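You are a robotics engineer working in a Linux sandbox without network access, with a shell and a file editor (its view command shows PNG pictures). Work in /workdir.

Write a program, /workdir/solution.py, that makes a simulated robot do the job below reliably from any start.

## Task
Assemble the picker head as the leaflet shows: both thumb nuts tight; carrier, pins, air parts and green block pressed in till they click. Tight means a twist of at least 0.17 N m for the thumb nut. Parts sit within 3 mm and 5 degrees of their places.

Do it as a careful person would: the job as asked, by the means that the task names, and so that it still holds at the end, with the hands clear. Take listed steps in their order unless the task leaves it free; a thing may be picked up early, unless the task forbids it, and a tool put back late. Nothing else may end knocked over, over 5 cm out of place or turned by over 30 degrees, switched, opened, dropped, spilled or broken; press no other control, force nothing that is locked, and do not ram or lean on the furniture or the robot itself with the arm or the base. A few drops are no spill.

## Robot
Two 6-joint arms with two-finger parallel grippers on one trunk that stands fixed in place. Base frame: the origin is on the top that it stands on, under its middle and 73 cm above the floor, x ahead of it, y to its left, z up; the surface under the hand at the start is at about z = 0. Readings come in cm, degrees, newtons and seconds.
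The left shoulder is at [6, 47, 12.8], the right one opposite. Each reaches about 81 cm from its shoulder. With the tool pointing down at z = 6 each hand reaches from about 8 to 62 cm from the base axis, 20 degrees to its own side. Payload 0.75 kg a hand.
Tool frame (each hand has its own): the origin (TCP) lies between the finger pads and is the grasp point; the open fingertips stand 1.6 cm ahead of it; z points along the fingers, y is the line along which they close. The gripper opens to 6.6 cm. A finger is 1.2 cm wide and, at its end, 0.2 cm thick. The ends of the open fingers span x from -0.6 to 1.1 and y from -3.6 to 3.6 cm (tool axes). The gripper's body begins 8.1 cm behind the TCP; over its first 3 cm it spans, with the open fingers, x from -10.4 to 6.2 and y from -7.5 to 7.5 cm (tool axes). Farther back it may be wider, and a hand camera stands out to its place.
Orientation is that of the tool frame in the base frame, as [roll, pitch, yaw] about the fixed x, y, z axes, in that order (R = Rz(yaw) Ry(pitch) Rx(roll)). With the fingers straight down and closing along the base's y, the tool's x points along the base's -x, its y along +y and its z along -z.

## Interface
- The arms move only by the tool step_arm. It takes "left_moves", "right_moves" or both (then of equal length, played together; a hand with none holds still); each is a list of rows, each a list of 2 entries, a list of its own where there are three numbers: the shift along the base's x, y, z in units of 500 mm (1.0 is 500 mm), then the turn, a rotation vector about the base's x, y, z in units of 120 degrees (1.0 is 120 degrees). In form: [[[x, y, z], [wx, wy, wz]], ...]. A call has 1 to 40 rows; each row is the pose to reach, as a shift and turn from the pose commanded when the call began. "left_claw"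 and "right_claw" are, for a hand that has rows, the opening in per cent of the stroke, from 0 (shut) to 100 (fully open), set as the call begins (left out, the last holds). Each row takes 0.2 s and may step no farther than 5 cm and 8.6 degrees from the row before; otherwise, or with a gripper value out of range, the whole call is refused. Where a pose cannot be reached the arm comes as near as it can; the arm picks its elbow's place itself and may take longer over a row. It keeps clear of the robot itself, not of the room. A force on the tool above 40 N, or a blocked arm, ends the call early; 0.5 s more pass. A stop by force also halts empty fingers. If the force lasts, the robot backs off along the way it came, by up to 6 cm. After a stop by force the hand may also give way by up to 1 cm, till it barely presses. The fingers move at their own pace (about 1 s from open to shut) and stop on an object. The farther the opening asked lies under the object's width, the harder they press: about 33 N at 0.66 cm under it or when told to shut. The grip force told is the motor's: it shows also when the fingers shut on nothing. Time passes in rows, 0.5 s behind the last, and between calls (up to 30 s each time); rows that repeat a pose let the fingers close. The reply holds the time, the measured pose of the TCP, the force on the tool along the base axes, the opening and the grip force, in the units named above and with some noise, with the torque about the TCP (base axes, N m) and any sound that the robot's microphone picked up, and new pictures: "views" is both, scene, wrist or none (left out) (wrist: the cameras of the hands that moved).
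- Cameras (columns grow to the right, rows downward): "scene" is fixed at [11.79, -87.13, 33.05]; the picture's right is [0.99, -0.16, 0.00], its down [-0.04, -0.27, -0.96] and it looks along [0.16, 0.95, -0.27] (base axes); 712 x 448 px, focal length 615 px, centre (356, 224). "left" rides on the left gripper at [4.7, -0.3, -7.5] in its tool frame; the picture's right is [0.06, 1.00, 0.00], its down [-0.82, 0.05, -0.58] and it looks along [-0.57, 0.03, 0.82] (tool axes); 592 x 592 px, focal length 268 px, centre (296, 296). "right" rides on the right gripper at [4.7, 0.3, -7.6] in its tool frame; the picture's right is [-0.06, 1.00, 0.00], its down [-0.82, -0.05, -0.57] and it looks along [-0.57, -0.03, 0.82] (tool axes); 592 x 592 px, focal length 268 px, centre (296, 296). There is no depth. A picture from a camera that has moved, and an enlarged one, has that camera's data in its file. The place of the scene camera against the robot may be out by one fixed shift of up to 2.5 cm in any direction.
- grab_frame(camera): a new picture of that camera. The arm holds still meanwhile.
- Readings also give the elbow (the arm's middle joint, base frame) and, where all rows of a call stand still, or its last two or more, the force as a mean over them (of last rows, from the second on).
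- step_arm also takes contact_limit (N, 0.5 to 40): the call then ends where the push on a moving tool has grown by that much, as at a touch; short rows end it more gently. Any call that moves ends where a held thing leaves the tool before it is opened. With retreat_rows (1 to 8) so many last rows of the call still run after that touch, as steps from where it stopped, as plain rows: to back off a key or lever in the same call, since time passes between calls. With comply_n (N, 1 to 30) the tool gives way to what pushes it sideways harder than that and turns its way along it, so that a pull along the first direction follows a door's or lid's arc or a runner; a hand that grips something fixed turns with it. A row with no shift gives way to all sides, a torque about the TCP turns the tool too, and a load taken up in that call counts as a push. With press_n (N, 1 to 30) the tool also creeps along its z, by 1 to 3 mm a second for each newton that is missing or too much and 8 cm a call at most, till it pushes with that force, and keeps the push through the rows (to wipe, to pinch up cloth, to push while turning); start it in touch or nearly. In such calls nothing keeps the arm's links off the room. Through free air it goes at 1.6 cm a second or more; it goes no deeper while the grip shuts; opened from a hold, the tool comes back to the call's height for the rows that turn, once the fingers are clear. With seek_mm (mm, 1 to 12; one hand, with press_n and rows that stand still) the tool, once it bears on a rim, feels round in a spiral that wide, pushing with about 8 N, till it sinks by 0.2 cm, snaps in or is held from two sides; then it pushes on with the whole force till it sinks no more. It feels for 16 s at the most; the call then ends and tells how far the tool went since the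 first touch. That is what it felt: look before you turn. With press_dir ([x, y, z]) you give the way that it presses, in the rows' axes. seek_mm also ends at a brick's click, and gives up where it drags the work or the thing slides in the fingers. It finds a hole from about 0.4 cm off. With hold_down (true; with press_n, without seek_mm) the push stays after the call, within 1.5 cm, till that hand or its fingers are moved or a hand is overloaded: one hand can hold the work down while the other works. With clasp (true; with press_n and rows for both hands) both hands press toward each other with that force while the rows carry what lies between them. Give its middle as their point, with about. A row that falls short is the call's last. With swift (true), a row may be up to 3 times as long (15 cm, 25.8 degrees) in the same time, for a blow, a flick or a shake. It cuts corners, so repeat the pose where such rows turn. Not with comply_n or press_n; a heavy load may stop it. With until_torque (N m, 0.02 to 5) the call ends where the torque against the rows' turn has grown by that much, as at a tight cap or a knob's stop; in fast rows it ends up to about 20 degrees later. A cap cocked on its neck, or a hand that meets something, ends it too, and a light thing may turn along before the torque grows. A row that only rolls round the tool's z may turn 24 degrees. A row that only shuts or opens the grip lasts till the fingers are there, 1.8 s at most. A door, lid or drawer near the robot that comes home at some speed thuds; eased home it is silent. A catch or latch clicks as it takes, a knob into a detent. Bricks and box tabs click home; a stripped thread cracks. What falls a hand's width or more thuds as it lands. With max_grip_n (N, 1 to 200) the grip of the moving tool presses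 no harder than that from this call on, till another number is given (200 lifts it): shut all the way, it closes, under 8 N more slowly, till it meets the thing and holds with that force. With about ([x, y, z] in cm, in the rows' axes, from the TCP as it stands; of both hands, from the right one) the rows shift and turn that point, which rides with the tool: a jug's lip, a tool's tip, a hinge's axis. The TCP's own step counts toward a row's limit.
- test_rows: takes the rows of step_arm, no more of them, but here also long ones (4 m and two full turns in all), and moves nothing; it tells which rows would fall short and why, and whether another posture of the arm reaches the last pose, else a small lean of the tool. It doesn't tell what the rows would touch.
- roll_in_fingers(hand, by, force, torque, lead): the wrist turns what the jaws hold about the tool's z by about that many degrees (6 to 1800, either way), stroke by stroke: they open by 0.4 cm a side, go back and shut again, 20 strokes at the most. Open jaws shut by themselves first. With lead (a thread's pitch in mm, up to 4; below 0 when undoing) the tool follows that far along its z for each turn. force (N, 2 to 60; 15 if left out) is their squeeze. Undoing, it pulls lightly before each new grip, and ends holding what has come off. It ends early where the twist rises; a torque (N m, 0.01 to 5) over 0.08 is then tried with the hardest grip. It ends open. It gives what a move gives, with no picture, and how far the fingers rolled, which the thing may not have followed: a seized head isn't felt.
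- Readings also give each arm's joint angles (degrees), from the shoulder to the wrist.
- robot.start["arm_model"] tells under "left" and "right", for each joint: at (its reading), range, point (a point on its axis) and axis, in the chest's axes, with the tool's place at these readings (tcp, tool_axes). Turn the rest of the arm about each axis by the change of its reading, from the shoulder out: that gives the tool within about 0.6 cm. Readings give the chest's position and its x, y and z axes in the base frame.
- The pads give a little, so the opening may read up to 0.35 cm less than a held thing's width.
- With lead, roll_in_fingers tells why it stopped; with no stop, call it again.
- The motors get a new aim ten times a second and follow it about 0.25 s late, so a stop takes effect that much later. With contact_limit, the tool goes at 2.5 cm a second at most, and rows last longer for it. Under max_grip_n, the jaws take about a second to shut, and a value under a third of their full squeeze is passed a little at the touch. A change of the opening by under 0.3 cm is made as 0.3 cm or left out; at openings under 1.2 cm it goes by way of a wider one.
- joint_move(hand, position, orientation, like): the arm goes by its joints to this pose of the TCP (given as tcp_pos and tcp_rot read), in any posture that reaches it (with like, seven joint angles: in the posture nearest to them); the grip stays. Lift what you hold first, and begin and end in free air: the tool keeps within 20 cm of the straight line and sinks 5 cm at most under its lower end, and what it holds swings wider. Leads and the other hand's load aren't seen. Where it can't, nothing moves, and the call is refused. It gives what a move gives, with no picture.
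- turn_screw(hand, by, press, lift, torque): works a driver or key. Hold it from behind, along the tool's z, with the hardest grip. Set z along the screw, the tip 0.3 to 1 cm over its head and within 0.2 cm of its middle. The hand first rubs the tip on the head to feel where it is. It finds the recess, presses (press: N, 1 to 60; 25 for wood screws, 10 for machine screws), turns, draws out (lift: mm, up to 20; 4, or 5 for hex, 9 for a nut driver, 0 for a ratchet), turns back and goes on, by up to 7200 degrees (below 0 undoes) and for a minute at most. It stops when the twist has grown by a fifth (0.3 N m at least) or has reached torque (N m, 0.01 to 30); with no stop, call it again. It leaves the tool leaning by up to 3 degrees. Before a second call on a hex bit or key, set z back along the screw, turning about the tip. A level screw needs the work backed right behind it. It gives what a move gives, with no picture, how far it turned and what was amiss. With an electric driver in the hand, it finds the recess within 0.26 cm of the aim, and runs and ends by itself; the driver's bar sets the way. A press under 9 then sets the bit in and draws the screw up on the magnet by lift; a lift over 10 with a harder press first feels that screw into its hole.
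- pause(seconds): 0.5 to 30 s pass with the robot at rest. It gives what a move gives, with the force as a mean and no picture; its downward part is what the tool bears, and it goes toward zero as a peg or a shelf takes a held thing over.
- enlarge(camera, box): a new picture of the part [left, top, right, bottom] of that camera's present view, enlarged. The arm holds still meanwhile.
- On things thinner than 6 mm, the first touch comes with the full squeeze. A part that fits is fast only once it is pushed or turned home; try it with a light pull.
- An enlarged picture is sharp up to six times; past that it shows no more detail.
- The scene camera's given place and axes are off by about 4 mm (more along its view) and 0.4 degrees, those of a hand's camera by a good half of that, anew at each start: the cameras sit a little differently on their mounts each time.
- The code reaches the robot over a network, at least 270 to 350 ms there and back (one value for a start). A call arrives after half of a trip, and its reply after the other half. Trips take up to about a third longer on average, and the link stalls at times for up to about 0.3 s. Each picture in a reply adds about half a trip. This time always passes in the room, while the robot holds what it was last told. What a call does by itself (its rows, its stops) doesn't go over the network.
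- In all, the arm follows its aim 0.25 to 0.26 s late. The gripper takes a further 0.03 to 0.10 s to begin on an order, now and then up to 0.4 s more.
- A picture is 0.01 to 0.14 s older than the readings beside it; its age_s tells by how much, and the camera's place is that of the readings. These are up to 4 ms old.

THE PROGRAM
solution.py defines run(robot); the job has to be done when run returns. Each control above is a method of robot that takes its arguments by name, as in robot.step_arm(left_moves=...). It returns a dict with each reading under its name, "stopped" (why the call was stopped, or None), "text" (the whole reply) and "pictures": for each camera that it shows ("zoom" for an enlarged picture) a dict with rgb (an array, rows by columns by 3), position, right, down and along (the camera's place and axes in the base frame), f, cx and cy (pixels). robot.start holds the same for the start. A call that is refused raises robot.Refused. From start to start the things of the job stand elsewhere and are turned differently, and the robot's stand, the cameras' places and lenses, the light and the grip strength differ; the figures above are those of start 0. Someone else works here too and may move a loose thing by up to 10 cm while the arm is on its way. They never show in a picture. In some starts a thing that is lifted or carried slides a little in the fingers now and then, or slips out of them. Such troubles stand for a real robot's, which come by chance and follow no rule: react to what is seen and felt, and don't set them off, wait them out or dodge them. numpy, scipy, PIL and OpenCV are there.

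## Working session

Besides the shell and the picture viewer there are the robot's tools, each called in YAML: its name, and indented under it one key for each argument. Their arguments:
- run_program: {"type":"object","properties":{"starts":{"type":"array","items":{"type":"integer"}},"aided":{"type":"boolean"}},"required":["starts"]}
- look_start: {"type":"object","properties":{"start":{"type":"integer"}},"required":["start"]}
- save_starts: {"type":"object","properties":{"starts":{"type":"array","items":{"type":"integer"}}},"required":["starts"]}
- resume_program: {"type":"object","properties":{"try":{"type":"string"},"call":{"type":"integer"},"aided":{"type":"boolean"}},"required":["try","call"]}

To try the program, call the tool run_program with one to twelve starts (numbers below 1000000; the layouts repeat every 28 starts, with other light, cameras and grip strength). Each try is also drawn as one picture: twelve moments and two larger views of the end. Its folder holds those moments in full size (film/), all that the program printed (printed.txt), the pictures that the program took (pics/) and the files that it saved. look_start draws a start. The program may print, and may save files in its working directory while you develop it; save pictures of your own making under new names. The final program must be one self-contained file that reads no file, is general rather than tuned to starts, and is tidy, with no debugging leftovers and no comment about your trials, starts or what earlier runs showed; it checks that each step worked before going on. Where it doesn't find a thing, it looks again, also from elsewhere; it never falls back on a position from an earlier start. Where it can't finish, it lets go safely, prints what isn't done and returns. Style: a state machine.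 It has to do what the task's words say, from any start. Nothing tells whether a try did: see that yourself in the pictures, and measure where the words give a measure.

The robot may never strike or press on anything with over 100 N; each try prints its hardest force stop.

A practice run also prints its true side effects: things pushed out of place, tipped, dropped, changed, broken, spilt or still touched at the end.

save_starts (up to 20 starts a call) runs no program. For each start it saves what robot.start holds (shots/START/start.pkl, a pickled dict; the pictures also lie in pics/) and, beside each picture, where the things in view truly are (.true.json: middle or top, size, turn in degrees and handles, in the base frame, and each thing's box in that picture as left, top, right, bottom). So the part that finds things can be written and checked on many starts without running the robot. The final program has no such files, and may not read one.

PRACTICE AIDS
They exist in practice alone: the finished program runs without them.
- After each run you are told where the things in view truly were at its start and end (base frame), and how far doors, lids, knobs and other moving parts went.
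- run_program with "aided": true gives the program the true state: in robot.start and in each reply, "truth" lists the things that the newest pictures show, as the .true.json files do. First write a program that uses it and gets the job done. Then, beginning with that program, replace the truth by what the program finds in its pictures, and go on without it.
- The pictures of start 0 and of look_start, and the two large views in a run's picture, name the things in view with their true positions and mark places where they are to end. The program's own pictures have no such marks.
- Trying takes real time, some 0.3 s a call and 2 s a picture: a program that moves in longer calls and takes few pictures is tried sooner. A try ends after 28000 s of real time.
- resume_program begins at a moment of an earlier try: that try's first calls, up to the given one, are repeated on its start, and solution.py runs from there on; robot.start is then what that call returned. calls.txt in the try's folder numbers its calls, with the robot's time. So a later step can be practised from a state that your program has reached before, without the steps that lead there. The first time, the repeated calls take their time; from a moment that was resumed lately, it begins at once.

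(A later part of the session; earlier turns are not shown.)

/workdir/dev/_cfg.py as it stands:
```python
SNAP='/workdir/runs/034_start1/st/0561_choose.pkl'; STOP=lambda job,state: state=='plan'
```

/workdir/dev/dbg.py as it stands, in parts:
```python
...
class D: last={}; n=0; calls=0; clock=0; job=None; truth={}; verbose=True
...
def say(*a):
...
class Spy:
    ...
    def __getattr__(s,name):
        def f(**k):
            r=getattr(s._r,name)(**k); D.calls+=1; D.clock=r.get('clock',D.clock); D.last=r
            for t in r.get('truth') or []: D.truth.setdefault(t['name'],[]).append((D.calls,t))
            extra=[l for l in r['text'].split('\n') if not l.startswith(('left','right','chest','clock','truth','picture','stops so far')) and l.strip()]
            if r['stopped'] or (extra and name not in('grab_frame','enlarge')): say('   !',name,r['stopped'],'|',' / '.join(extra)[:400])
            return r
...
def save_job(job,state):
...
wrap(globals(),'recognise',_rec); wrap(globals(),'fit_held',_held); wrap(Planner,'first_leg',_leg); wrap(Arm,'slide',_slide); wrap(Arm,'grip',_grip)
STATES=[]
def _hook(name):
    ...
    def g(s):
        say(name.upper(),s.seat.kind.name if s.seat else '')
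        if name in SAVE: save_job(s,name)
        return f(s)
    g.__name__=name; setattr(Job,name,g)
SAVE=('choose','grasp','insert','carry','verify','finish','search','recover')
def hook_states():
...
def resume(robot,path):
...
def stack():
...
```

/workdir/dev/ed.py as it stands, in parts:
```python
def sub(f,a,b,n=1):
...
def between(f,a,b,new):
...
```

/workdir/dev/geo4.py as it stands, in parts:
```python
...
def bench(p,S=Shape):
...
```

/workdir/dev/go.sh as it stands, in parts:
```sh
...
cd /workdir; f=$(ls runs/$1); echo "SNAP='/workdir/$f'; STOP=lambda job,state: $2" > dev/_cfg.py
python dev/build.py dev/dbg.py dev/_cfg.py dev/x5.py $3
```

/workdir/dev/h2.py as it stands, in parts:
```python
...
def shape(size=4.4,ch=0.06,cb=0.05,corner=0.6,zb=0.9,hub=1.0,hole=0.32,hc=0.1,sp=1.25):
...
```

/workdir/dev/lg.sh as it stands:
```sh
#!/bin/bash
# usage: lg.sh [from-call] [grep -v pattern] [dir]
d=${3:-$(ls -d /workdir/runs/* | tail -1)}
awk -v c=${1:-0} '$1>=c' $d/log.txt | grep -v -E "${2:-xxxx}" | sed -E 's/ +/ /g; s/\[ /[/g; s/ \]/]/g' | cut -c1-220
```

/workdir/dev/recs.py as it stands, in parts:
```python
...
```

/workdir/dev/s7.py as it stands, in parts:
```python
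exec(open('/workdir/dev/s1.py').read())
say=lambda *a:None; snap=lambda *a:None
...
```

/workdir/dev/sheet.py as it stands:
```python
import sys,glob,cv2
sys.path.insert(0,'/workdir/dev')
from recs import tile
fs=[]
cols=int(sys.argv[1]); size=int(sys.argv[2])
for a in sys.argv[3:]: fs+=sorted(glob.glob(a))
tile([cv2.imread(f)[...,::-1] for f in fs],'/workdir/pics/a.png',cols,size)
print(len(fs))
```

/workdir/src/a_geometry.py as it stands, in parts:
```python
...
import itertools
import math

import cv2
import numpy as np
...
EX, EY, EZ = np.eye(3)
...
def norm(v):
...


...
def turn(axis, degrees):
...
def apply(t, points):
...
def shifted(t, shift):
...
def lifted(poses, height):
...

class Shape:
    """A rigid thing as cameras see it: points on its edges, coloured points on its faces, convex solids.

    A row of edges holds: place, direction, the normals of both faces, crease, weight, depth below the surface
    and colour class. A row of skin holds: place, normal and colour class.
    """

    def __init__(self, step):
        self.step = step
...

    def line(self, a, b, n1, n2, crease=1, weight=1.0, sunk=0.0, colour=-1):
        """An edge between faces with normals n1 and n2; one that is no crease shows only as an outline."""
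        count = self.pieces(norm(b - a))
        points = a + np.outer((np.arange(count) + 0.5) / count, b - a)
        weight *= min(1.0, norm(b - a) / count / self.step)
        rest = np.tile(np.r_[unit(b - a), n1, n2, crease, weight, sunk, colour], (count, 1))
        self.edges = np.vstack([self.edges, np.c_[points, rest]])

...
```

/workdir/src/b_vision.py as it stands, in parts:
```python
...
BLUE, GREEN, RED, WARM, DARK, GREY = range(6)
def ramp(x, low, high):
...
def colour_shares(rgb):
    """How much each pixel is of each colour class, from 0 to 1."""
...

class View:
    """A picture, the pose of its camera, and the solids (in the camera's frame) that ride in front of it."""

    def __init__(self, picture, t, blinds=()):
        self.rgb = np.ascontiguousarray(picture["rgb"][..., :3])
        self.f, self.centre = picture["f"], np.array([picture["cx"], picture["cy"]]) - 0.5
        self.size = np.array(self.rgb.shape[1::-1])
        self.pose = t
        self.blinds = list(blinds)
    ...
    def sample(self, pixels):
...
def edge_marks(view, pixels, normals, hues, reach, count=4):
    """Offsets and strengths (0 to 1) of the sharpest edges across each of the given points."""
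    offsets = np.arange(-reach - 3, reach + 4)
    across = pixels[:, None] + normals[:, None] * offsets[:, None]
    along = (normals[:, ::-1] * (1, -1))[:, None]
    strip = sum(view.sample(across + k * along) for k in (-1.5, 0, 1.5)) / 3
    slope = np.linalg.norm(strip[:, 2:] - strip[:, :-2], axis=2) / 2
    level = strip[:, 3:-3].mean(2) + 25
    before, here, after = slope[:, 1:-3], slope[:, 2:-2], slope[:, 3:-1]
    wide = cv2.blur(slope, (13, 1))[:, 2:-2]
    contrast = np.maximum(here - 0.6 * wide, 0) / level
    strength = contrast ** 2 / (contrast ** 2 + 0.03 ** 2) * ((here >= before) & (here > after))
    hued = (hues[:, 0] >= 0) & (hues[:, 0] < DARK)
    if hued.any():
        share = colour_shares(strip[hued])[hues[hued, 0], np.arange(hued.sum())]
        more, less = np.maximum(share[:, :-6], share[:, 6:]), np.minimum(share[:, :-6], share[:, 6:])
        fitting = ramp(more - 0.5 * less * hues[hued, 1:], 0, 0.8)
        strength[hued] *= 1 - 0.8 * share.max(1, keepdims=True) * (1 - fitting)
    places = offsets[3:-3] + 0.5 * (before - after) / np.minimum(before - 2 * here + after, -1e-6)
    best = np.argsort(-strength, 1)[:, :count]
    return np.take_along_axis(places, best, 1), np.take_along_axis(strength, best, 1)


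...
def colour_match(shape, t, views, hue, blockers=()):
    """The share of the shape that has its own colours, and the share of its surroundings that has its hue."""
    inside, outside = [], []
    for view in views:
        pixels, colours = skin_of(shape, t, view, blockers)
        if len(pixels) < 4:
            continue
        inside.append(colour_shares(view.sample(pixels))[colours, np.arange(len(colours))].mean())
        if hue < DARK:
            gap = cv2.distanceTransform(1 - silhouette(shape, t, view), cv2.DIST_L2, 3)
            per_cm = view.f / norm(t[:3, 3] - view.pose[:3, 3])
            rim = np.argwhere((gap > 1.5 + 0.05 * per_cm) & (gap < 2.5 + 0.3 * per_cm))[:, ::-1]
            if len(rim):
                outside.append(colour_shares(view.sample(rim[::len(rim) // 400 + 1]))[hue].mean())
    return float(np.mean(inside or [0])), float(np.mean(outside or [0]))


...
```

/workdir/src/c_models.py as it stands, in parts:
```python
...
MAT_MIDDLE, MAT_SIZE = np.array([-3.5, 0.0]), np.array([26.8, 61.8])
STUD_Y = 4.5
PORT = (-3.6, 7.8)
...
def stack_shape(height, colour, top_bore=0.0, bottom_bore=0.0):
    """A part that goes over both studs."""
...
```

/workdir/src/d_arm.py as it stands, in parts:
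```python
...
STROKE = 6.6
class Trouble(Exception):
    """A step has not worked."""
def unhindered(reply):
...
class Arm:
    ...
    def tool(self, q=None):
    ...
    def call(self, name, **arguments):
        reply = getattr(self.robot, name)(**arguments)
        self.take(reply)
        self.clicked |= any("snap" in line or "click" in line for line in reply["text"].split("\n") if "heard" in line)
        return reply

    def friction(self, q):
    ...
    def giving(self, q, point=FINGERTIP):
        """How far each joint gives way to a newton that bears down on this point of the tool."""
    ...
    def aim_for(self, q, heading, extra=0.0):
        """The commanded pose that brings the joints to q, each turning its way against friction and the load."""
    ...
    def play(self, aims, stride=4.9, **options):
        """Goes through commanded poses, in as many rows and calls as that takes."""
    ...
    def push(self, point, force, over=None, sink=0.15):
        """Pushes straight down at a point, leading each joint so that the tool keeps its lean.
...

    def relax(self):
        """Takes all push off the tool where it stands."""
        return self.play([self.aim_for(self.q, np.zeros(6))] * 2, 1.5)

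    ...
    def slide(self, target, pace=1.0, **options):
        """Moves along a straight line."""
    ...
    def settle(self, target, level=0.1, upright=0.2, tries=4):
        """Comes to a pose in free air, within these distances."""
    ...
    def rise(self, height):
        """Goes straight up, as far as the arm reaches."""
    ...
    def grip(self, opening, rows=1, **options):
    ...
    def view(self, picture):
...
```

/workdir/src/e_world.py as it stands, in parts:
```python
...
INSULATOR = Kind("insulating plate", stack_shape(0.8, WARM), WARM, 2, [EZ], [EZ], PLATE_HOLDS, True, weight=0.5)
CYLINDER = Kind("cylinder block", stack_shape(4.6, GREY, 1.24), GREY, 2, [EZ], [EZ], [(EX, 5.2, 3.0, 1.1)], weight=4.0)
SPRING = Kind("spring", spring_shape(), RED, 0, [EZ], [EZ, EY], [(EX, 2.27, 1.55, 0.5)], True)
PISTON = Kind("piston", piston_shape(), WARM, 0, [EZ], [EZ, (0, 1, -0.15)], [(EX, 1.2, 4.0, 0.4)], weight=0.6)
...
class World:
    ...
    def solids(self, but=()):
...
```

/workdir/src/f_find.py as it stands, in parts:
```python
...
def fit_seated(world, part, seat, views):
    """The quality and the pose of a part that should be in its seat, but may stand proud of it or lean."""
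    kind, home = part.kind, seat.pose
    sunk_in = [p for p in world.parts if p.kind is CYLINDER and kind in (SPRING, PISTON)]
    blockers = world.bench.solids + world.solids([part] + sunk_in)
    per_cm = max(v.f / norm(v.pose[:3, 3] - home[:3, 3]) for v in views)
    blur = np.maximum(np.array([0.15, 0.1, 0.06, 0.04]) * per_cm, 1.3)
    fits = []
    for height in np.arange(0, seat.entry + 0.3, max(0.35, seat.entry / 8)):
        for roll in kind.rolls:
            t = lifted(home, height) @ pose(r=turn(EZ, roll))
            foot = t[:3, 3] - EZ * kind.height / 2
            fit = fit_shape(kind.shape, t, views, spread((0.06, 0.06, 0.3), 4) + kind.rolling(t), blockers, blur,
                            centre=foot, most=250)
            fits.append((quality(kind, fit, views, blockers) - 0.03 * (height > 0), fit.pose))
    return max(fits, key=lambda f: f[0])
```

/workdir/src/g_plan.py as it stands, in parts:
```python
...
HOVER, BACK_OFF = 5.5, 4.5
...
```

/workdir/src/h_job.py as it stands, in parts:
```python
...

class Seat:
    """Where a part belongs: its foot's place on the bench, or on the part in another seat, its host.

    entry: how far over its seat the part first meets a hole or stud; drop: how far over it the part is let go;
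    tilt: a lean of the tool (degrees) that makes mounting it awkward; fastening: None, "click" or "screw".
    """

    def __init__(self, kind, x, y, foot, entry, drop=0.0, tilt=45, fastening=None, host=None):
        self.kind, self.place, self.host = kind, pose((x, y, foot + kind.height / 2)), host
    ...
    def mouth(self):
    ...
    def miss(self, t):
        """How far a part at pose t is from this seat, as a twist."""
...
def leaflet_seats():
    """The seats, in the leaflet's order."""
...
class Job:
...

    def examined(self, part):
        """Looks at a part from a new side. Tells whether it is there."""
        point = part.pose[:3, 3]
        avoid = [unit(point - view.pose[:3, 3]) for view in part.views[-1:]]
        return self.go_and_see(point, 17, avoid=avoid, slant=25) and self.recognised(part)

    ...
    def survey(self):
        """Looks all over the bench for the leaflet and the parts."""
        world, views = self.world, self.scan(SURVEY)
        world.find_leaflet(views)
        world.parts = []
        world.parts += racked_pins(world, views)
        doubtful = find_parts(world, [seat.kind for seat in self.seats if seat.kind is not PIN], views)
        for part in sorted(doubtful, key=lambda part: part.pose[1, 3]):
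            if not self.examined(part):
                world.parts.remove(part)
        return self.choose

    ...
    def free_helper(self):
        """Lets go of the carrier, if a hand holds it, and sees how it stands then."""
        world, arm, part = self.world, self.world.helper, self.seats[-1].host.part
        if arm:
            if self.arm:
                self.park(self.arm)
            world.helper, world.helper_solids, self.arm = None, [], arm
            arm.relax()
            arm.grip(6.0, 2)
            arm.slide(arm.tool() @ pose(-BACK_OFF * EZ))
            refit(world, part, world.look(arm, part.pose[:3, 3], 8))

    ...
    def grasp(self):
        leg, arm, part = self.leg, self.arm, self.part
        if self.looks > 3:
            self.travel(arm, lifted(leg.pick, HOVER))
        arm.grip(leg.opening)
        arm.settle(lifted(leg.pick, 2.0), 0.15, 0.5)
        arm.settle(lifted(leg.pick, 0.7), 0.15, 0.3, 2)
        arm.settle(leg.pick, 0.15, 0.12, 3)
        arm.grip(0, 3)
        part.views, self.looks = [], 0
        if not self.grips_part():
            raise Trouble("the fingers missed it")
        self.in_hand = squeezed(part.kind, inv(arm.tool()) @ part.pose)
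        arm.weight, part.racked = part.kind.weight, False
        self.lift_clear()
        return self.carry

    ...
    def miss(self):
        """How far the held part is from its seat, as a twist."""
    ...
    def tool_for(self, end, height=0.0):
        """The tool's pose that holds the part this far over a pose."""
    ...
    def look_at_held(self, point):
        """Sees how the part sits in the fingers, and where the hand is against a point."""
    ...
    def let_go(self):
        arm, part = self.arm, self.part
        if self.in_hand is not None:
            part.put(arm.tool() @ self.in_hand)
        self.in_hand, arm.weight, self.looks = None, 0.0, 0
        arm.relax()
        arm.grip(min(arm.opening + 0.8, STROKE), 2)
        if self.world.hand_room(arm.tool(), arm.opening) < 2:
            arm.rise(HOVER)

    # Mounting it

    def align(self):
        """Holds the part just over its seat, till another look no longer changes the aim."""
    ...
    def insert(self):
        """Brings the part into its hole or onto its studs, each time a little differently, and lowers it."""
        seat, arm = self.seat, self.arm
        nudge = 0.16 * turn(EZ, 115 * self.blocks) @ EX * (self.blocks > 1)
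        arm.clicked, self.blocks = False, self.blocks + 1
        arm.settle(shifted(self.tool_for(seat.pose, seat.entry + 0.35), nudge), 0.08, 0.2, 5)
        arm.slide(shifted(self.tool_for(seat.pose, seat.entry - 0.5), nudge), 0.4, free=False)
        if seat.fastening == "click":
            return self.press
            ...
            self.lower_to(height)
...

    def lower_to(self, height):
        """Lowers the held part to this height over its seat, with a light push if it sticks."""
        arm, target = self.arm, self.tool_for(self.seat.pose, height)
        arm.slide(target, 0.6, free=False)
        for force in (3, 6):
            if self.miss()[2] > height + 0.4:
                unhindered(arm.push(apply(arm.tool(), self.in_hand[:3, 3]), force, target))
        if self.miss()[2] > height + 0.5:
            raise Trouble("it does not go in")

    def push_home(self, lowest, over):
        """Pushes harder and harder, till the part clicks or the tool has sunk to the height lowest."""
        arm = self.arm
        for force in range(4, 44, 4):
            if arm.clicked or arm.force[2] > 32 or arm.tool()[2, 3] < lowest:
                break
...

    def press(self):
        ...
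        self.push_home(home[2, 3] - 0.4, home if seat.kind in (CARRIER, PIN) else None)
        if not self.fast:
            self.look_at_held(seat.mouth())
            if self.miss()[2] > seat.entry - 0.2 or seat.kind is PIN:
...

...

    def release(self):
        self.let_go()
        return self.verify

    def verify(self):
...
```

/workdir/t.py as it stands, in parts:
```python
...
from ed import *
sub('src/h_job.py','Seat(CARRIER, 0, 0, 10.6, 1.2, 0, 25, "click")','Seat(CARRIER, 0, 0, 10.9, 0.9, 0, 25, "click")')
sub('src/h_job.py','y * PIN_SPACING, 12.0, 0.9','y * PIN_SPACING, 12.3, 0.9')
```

View /workdir/pics/a.png

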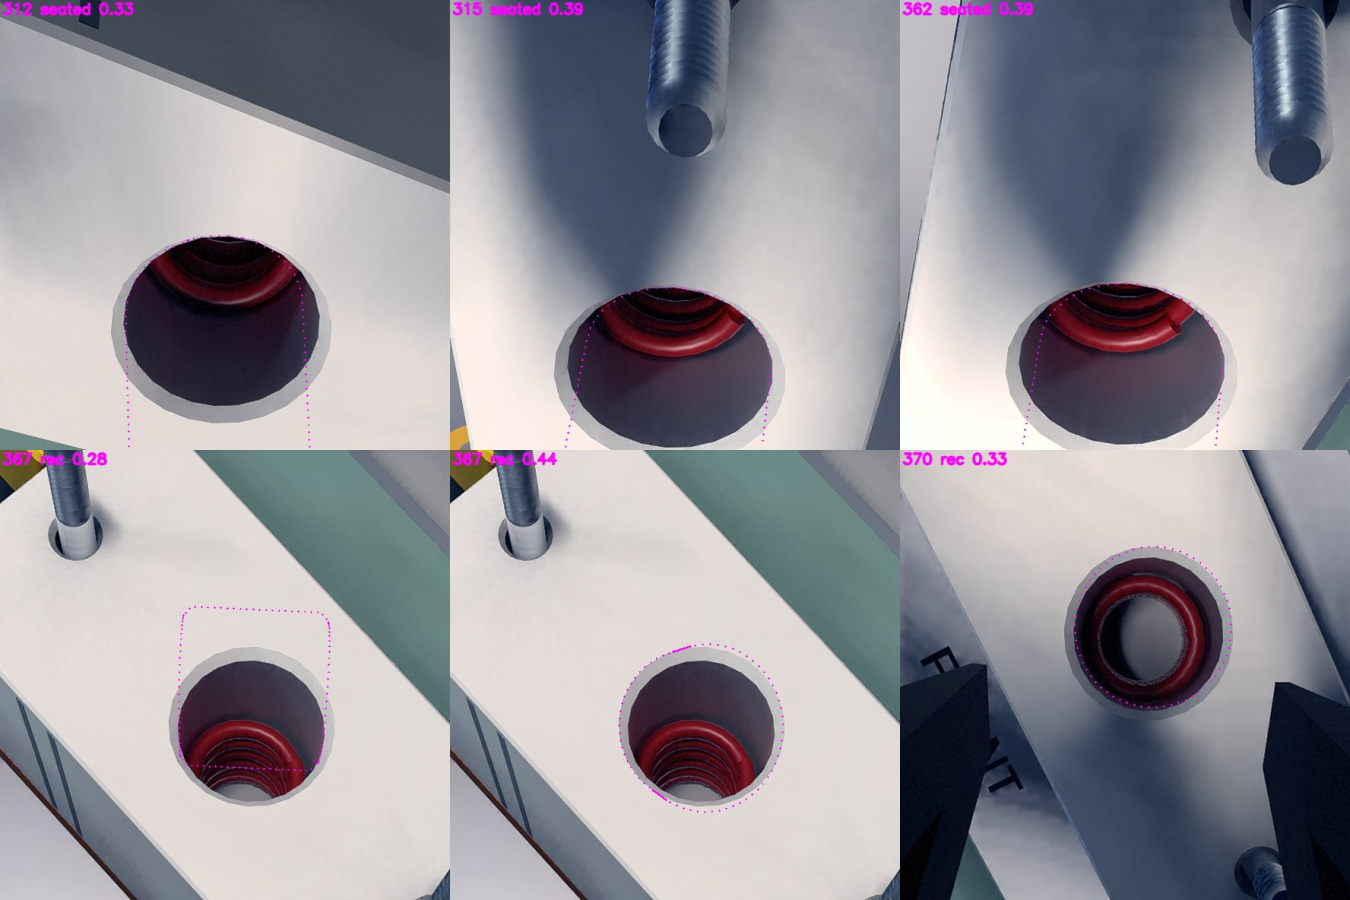

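```bash
cd /workdir; dev/lg.sh 60 "xxx" | head -12 | cut -c1-190; python dev/sheet.py 3 450 runs/042_start1/dbg/0064* runs/042_start1/dbg/0145*
```

```text
 60 147s localise 0.85 n 522 corr [0.01 0.01 -0.06 -0.01 0.02 -0.08]
 60 147s recognise pin carrier 0.81 [-7.11 -22.84 2.] z[0.01 0.01 1.] x[0.9 0.43 -0.01] TRUE-est [0. 0. -0.] tilt 0 yaw -65.0 cpu 2.2
 60 147s agree pin carrier 0.85
 64 163s localise 0.84 n 406 corr [-0.01 -0.03 0.01 0.02 -0.04 -0.01]
 64 163s recognise piston 0.64 [-14.42 -1.68 3.53] z[0. -0. 1.] x[1. 0.04 -0.] TRUE-est [0. -0. -0.] tilt 0 yaw 90.0 cpu 0.7
 64 163s agree piston 0.52
 64 163s recognise piston 0.52 [-14.43 -1.68 3.5] z[0. -0. 1.] x[0.99 0.12 -0.] TRUE-est [0. -0. 0.] tilt 0 yaw 90.0 cpu 0.4
 64 163s agree piston 0.52
 67 169s localise 0.84 n 320 corr [-0. -0.01 -0.06 -0.02 0.06 0.01]
 67 169s recognise thumb nut 0.77 [-19.42 11.85 0.8] z[-0.02 0.01 1.] x[1. 0.09 0.02] TRUE-est [0. -0.1 0.] tilt 0 yaw 100.0 cpu 0.8
 67 169s agree thumb nut 0.62
 67 169s CHOOSE 
3
```

View /workdir/pics/a.png

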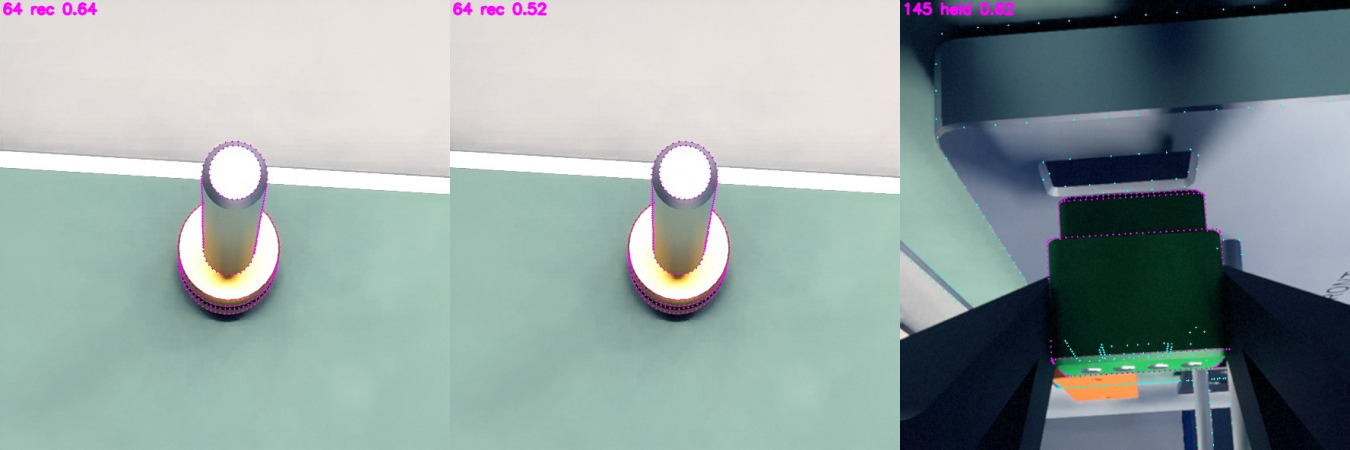

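```bash
cd /workdir; ls runs/042_start1/pics | sed -n 1,70p | tr '\n' ' '; python - <<'EOF'
import cv2,numpy as np,glob
f=glob.glob('/workdir/runs/042_start1/dbg/0064_001*')[0]
im=cv2.imread(f)[...,::-1]; s=im.shape[0]/450
raw=lambda x,y:(255*(im[int(y*s),int(x*s)]/255.)**(1/0.7)).round()
for p in ((192,250),(265,250),(228,290),(235,170),(228,282),(100,160),(100,80),(230,230)): print(p,raw(*p))
EOF
```

```text
000_left.json 000_left.png 000_right.json 000_right.png 000_scene.json 000_scene.png 004_right.json 004_right.png 008_right.json 008_right.png 009_zoom.json 009_zoom.png 010_right.json 010_right.png 014_right.json 014_right.png 015_zoom.json 015_zoom.png 016_right.json 016_right.png 022_left.json 022_left.png 023_zoom.json 023_zoom.png 024_left.json 024_left.png 028_left.json 028_left.png 029_zoom.json 029_zoom.png 030_left.json 030_left.png 033_left.json 033_left.png 035_left.json 035_left.png 038_left.json 038_left.png 040_left.json 040_left.png 043_left.json 043_left.png 045_left.json 045_left.png 048_left.json 048_left.png 050_left.json 050_left.png 054_left.json 054_left.png 056_left.json 056_left.png 059_left.json 059_left.png 061_left.json 061_left.png 065_right.json 065_right.png 068_right.json 068_right.png 070_right.json 070_right.png 073_right.json 073_right.png 076_right.json 076_right.png 077_zoom.json 077_zoom.png 081_left.json 081_left.png (192, 250) [255. 255. 244.]
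(265, 250) [255. 255. 255.]
(228, 290) [255. 254. 232.]
(235, 170) [255. 255. 255.]
(228, 282) [251. 192.  63.]
(100, 160) [255. 255. 255.]
(100, 80) [219. 212. 207.]
(230, 230) [100. 115.  96.]
```

```bash
cd /workdir; cat > /tmp/e.py <<'EOF'
import sys; sys.path.insert(0,'/workdir/dev')
from ed import *
sub('src/b_vision.py','''class View:''','''def own_colour(rgb, colours):
    """How much the pixels in each row are of that row's colour class. Brass burns out where it mirrors the light."""
    share = colour_shares(rgb)[colours, np.arange(len(colours))]
    return np.maximum(share.T, 0.8 * (colours == WARM) * ramp(rgb[..., :2].min(-1), 235, 250).T).T


class View:''')
sub('src/b_vision.py','share = colour_shares(strip[hued])[hues[hued, 0], np.arange(hued.sum())]','share = own_colour(strip[hued], hues[hued, 0])')
sub('src/b_vision.py','inside.append(colour_shares(view.sample(pixels))[colours, np.arange(len(colours))].mean())','inside.append(own_colour(view.sample(pixels), colours).mean())')
sub('src/a_geometry.py','''class Shape:''','''class Well:
    """An upright bore: what lies in it shows only through its mouth."""

    def __init__(self, mouth, radius):
        self.mouth, self.radius = mouth, radius

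    def hides(self, points, eye, margin):
        share = (self.mouth[2] - points[:, 2:]) / (eye[2] - points[:, 2:])
        passing = points + share * (eye - points) - self.mouth
        return (share[:, 0] > 0) & (np.linalg.norm(passing, axis=1) > self.radius - 2 * margin)


class Shape:''')
sub('src/f_find.py','''    sunk_in = [p for p in world.parts if p.kind is CYLINDER and kind in (SPRING, PISTON)]
    blockers = world.bench.solids + world.solids([part] + sunk_in)
''','''    blockers = world.bench.solids + world.solids([part])
    if kind in (SPRING, PISTON):
        blockers = [Well(seat.mouth(), BORE)]
''')
sub('src/e_world.py','stack_shape(4.6, GREY, 1.24)','stack_shape(4.6, GREY, BORE)')
sub('src/c_models.py','STUD_Y = 4.5','STUD_Y, BORE = 4.5, 1.24')
sub('src/d_arm.py','''        self.clicked |= any("snap" in line or "click" in line for line in reply["text"].split("\\n") if "heard" in line)
''','''        heard = " ".join(line for line in reply["text"].split("\\n") if "heard" in line)
        for sound in re.findall("snap|click|pop", heard):
            self.clicked = sound != "pop"
''')
sub('src/a_geometry.py','import math\n','import math\nimport re\n')
between('src/d_arm.py','    def relax(self):','    def line(','''    def relax(self, force=0.0):
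        """Takes the push off the tool where it stands, all but this much."""
        return self.play([self.aim_for(self.q, np.zeros(6), force * self.giving(self.q))] * 2, 1.5)

''')
sub('src/h_job.py','''        arm.relax()
        self.fast = arm.clicked
''','''        arm.relax(5)
''')
sub('src/h_job.py','''        if not self.fast:
            self.look_at_held(seat.mouth())''','''        if not self.arm.clicked:
            self.look_at_held(seat.mouth())''')
sub('src/h_job.py','''        arm.relax()
        arm.grip(min(arm.opening + 0.8, STROKE), 2)''','''        arm.relax(5 * arm.clicked)
        arm.grip(min(arm.opening + 0.8, STROKE), 2)''')
sub('src/h_job.py','''    def release(self):
        self.let_go()
''','''    def release(self):
        self.let_go()
        self.fast |= self.arm.clicked and self.seat.fastening == "click"
''')
sub('src/h_job.py','''        arm.rise(HOVER)
        return self.verify

    def screw''','''        arm.rise(HOVER)
        self.fast = arm.clicked
        return self.verify

    def screw''')
sub('src/h_job.py','''        part.views, self.looks = [], 0
''','''        part.views, self.looks, arm.clicked = [], 0, False
''')
between('src/h_job.py','    def lower_to(self','    def push_home','''    def lower_to(self, height):
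        """Lowers the held part to this height over its seat. Where it sticks it is eased back and brought on again."""
        arm = self.arm
        for attempt in range(4):
            target = shifted(self.tool_for(self.seat.pose, height), 0.7 * nudge(attempt))
            if attempt:
                arm.slide(lifted(target, self.miss()[2] + 0.3 - height), 0.6, free=False)
            arm.slide(target, 0.6, free=False)
            if self.miss()[2] > height + 0.4:
                unhindered(arm.push(apply(arm.tool(), self.in_hand[:3, 3]), 5, target))
            if self.miss()[2] < height + 0.5:
                return
        raise Trouble("it does not go in")

''')
sub('src/h_job.py','''        nudge = 0.16 * turn(EZ, 115 * self.blocks) @ EX * (self.blocks > 1)
        arm.clicked, self.blocks = False, self.blocks + 1
        arm.settle(shifted(self.tool_for(seat.pose, seat.entry + 0.35), nudge), 0.08, 0.2, 5)
        arm.slide(shifted(self.tool_for(seat.pose, seat.entry - 0.5), nudge), 0.4, free=False)
''','''        home, self.blocks = shifted(self.tool_for(seat.pose), nudge(self.blocks)), self.blocks + 1
        arm.settle(lifted(home, seat.entry + 0.35), 0.08, 0.2, 5)
        arm.slide(lifted(home, seat.entry - 0.5), 0.4, free=False)
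''')
sub('src/h_job.py','''class Seat:''','''def nudge(attempt):
    """A small level shift of the aim: none for the first two attempts, then a new direction for each."""
    return 0.16 * turn(EZ, 115 * attempt) @ EX * (attempt > 1)


class Seat:''')
sub('src/h_job.py','''            if not self.examined(part):
                world.parts.remove(part)''','''            if not any(self.examined(part, slant) for slant in (25, 45)):
                world.parts.remove(part)''')
sub('src/h_job.py','def examined(self, part):','def examined(self, part, slant=25):')
sub('src/h_job.py','avoid=avoid, slant=25) and','avoid=avoid, slant=slant) and')
sub('dev/dbg.py',"extra=[l for","if 'pop' in r['text']: say('   POP',r['left_wrist_force'],r['right_wrist_force'])\n            extra=[l for")
EOF
python /tmp/e.py
cat > dev/x5.py <<'EOF'
import sys
def run(robot):
    job,state=resume(robot,SNAP)
    fresh=leaflet_seats()
    for a,b in zip(job.seats,fresh):
        p=a.part; a.__dict__.update(b.__dict__); a.part=p; a.host=b.host and job.seats[fresh.index(b.host)]
    D.last=robot.start; D.stop=STOP
    try: job.run(state)
    except Halt: pass
    say('END',stack())
EOF
python - <<'EOF'
import sys; sys.path.insert(0,'/workdir/dev')
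from ed import *
sub('dev/dbg.py',"        if name in SAVE: save_job(s,name)\n","        if name in SAVE: save_job(s,name)\n        D.steps+=1\n        if D.steps>1 and D.stop(s,name): save_job(s,name); raise Halt()\n")
sub('dev/dbg.py',"STATES=[]","class Halt(BaseException): pass\nD.steps=0; D.stop=lambda j,s: False")
EOF
ls runs/042_start1/st | tr '\n' ' '; dev/go.sh 042_start1/st/0310_verify.pkl "False"
```

```text
0067_choose.pkl 0071_grasp.pkl 0079_carry.pkl 0085_insert.pkl 0098_verify.pkl 0100_choose.pkl 0103_grasp.pkl 0110_carry.pkl 0116_insert.pkl 0126_verify.pkl 0128_choose.pkl 0131_grasp.pkl 0138_carry.pkl 0145_insert.pkl 0155_verify.pkl 0157_choose.pkl 0160_grasp.pkl 0169_carry.pkl 0183_grasp.pkl 0191_carry.pkl 0198_insert.pkl 0205_verify.pkl 0207_choose.pkl 0210_grasp.pkl 0216_carry.pkl 0222_insert.pkl 0236_verify.pkl 0238_choose.pkl 0241_grasp.pkl 0247_carry.pkl 0253_insert.pkl 0262_recover.pkl 0266_carry.pkl 0272_insert.pkl 0286_verify.pkl 0288_choose.pkl 0292_grasp.pkl 0298_carry.pkl 0304_insert.pkl 0310_verify.pkl 0315_search.pkl 0354_recover.pkl 0356_verify.pkl 0362_search.pkl 0373_grasp.pkl 0380_recover.pkl 0383_verify.pkl 0389_search.pkl 0431_finish.pkl 2660 lines
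```

resume_program:
  try: "042_start1"
  call: 310
  aided: true

```text
start 1: the program ran to its end; ended at 1858 s after 480 calls; force stops 0; side effects: none; picture: runs/043_start1/film.png
truly, at the start (base frame, cm): insulating plate middle [37.8, 30.5, 2.0], turned -90.0 degrees; cylinder block middle [21.0, 30.5, 3.1], turned -90.0 degrees; return spring middle [7.3, 3.4, 1.1], turned 7.0 degrees; brass piston middle [18.1, 7.3, 3.5], turned 90.0 degrees; end plate middle [29.4, 30.5, 2.0], turned -90.0 degrees; code reader middle [47.2, -19.6, 1.2], turned 3.0 degrees; thumb nut middle [13.1, 20.8, 0.8], turned 100.0 degrees; thumb nut middle [16.5, -13.6, 1.6], turned -24.0 degrees; pin carrier middle [25.4, -13.8, 2.0], turned -65.0 degrees; gripper pin middle [38.5, -8.0, 3.6], turned -90.0 degrees; gripper pin middle [38.5, -11.0, 3.6], turned -90.0 degrees; gripper pin middle [38.5, -14.0, 3.6], turned -90.0 degrees; gripper pin middle [38.5, -17.0, 3.6], turned -90.0 degrees; air fitting middle [22.1, -20.9, 1.5], turned 137.0 degrees; air silencer middle [18.4, -21.6, 1.5], turned -160.0 degrees; terminal block middle [14.3, -2.6, 1.1], turned 180.0 degrees
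truly, at the end (base frame, cm): insulating plate middle [32.4, 9.1, 3.0], turned -90.0 degrees; cylinder block middle [32.4, 9.0, 5.7], turned 90.0 degrees; brass piston middle [32.5, 9.0, 9.1], turned -57.0 degrees; end plate middle [32.5, 9.0, 8.4], turned -90.0 degrees; code reader middle [35.1, 17.3, 4.0], turned -90.0 degrees; thumb nut middle [32.5, 4.5, 9.6], turned 158.0 degrees; thumb nut middle [32.5, 13.5, 9.6], turned 138.0 degrees; pin carrier middle [32.5, 9.0, 12.0], turned 0.0 degrees; gripper pin middle [33.7, 10.2, 14.6], turned -107.0 degrees; gripper pin middle [31.2, 10.2, 14.6], turned -73.0 degrees; gripper pin middle [33.7, 7.7, 14.5], turned -119.0 degrees; gripper pin middle [31.2, 7.7, 14.5], turned -119.0 degrees; air fitting middle [28.9, 16.8, 3.5], turned 123.0 degrees; air silencer middle [28.9, 1.2, 3.5], turned 173.0 degrees; terminal block middle [35.0, 0.8, 3.3], turned -90.0 degrees; yellow towel middle [24.5, -37.6, 2.7], its own corners [[16.9, -30.5, 0.7], [25.3, -39.8, 0.3], [30.8, -49.4, 0.3], [19.0, -33.6, 2.7]], 21% lying open
end plate: stopped in row 5 (left hand): the held thing left the tool; the commanded pose is now the measured one
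The picker head is assembled.
```

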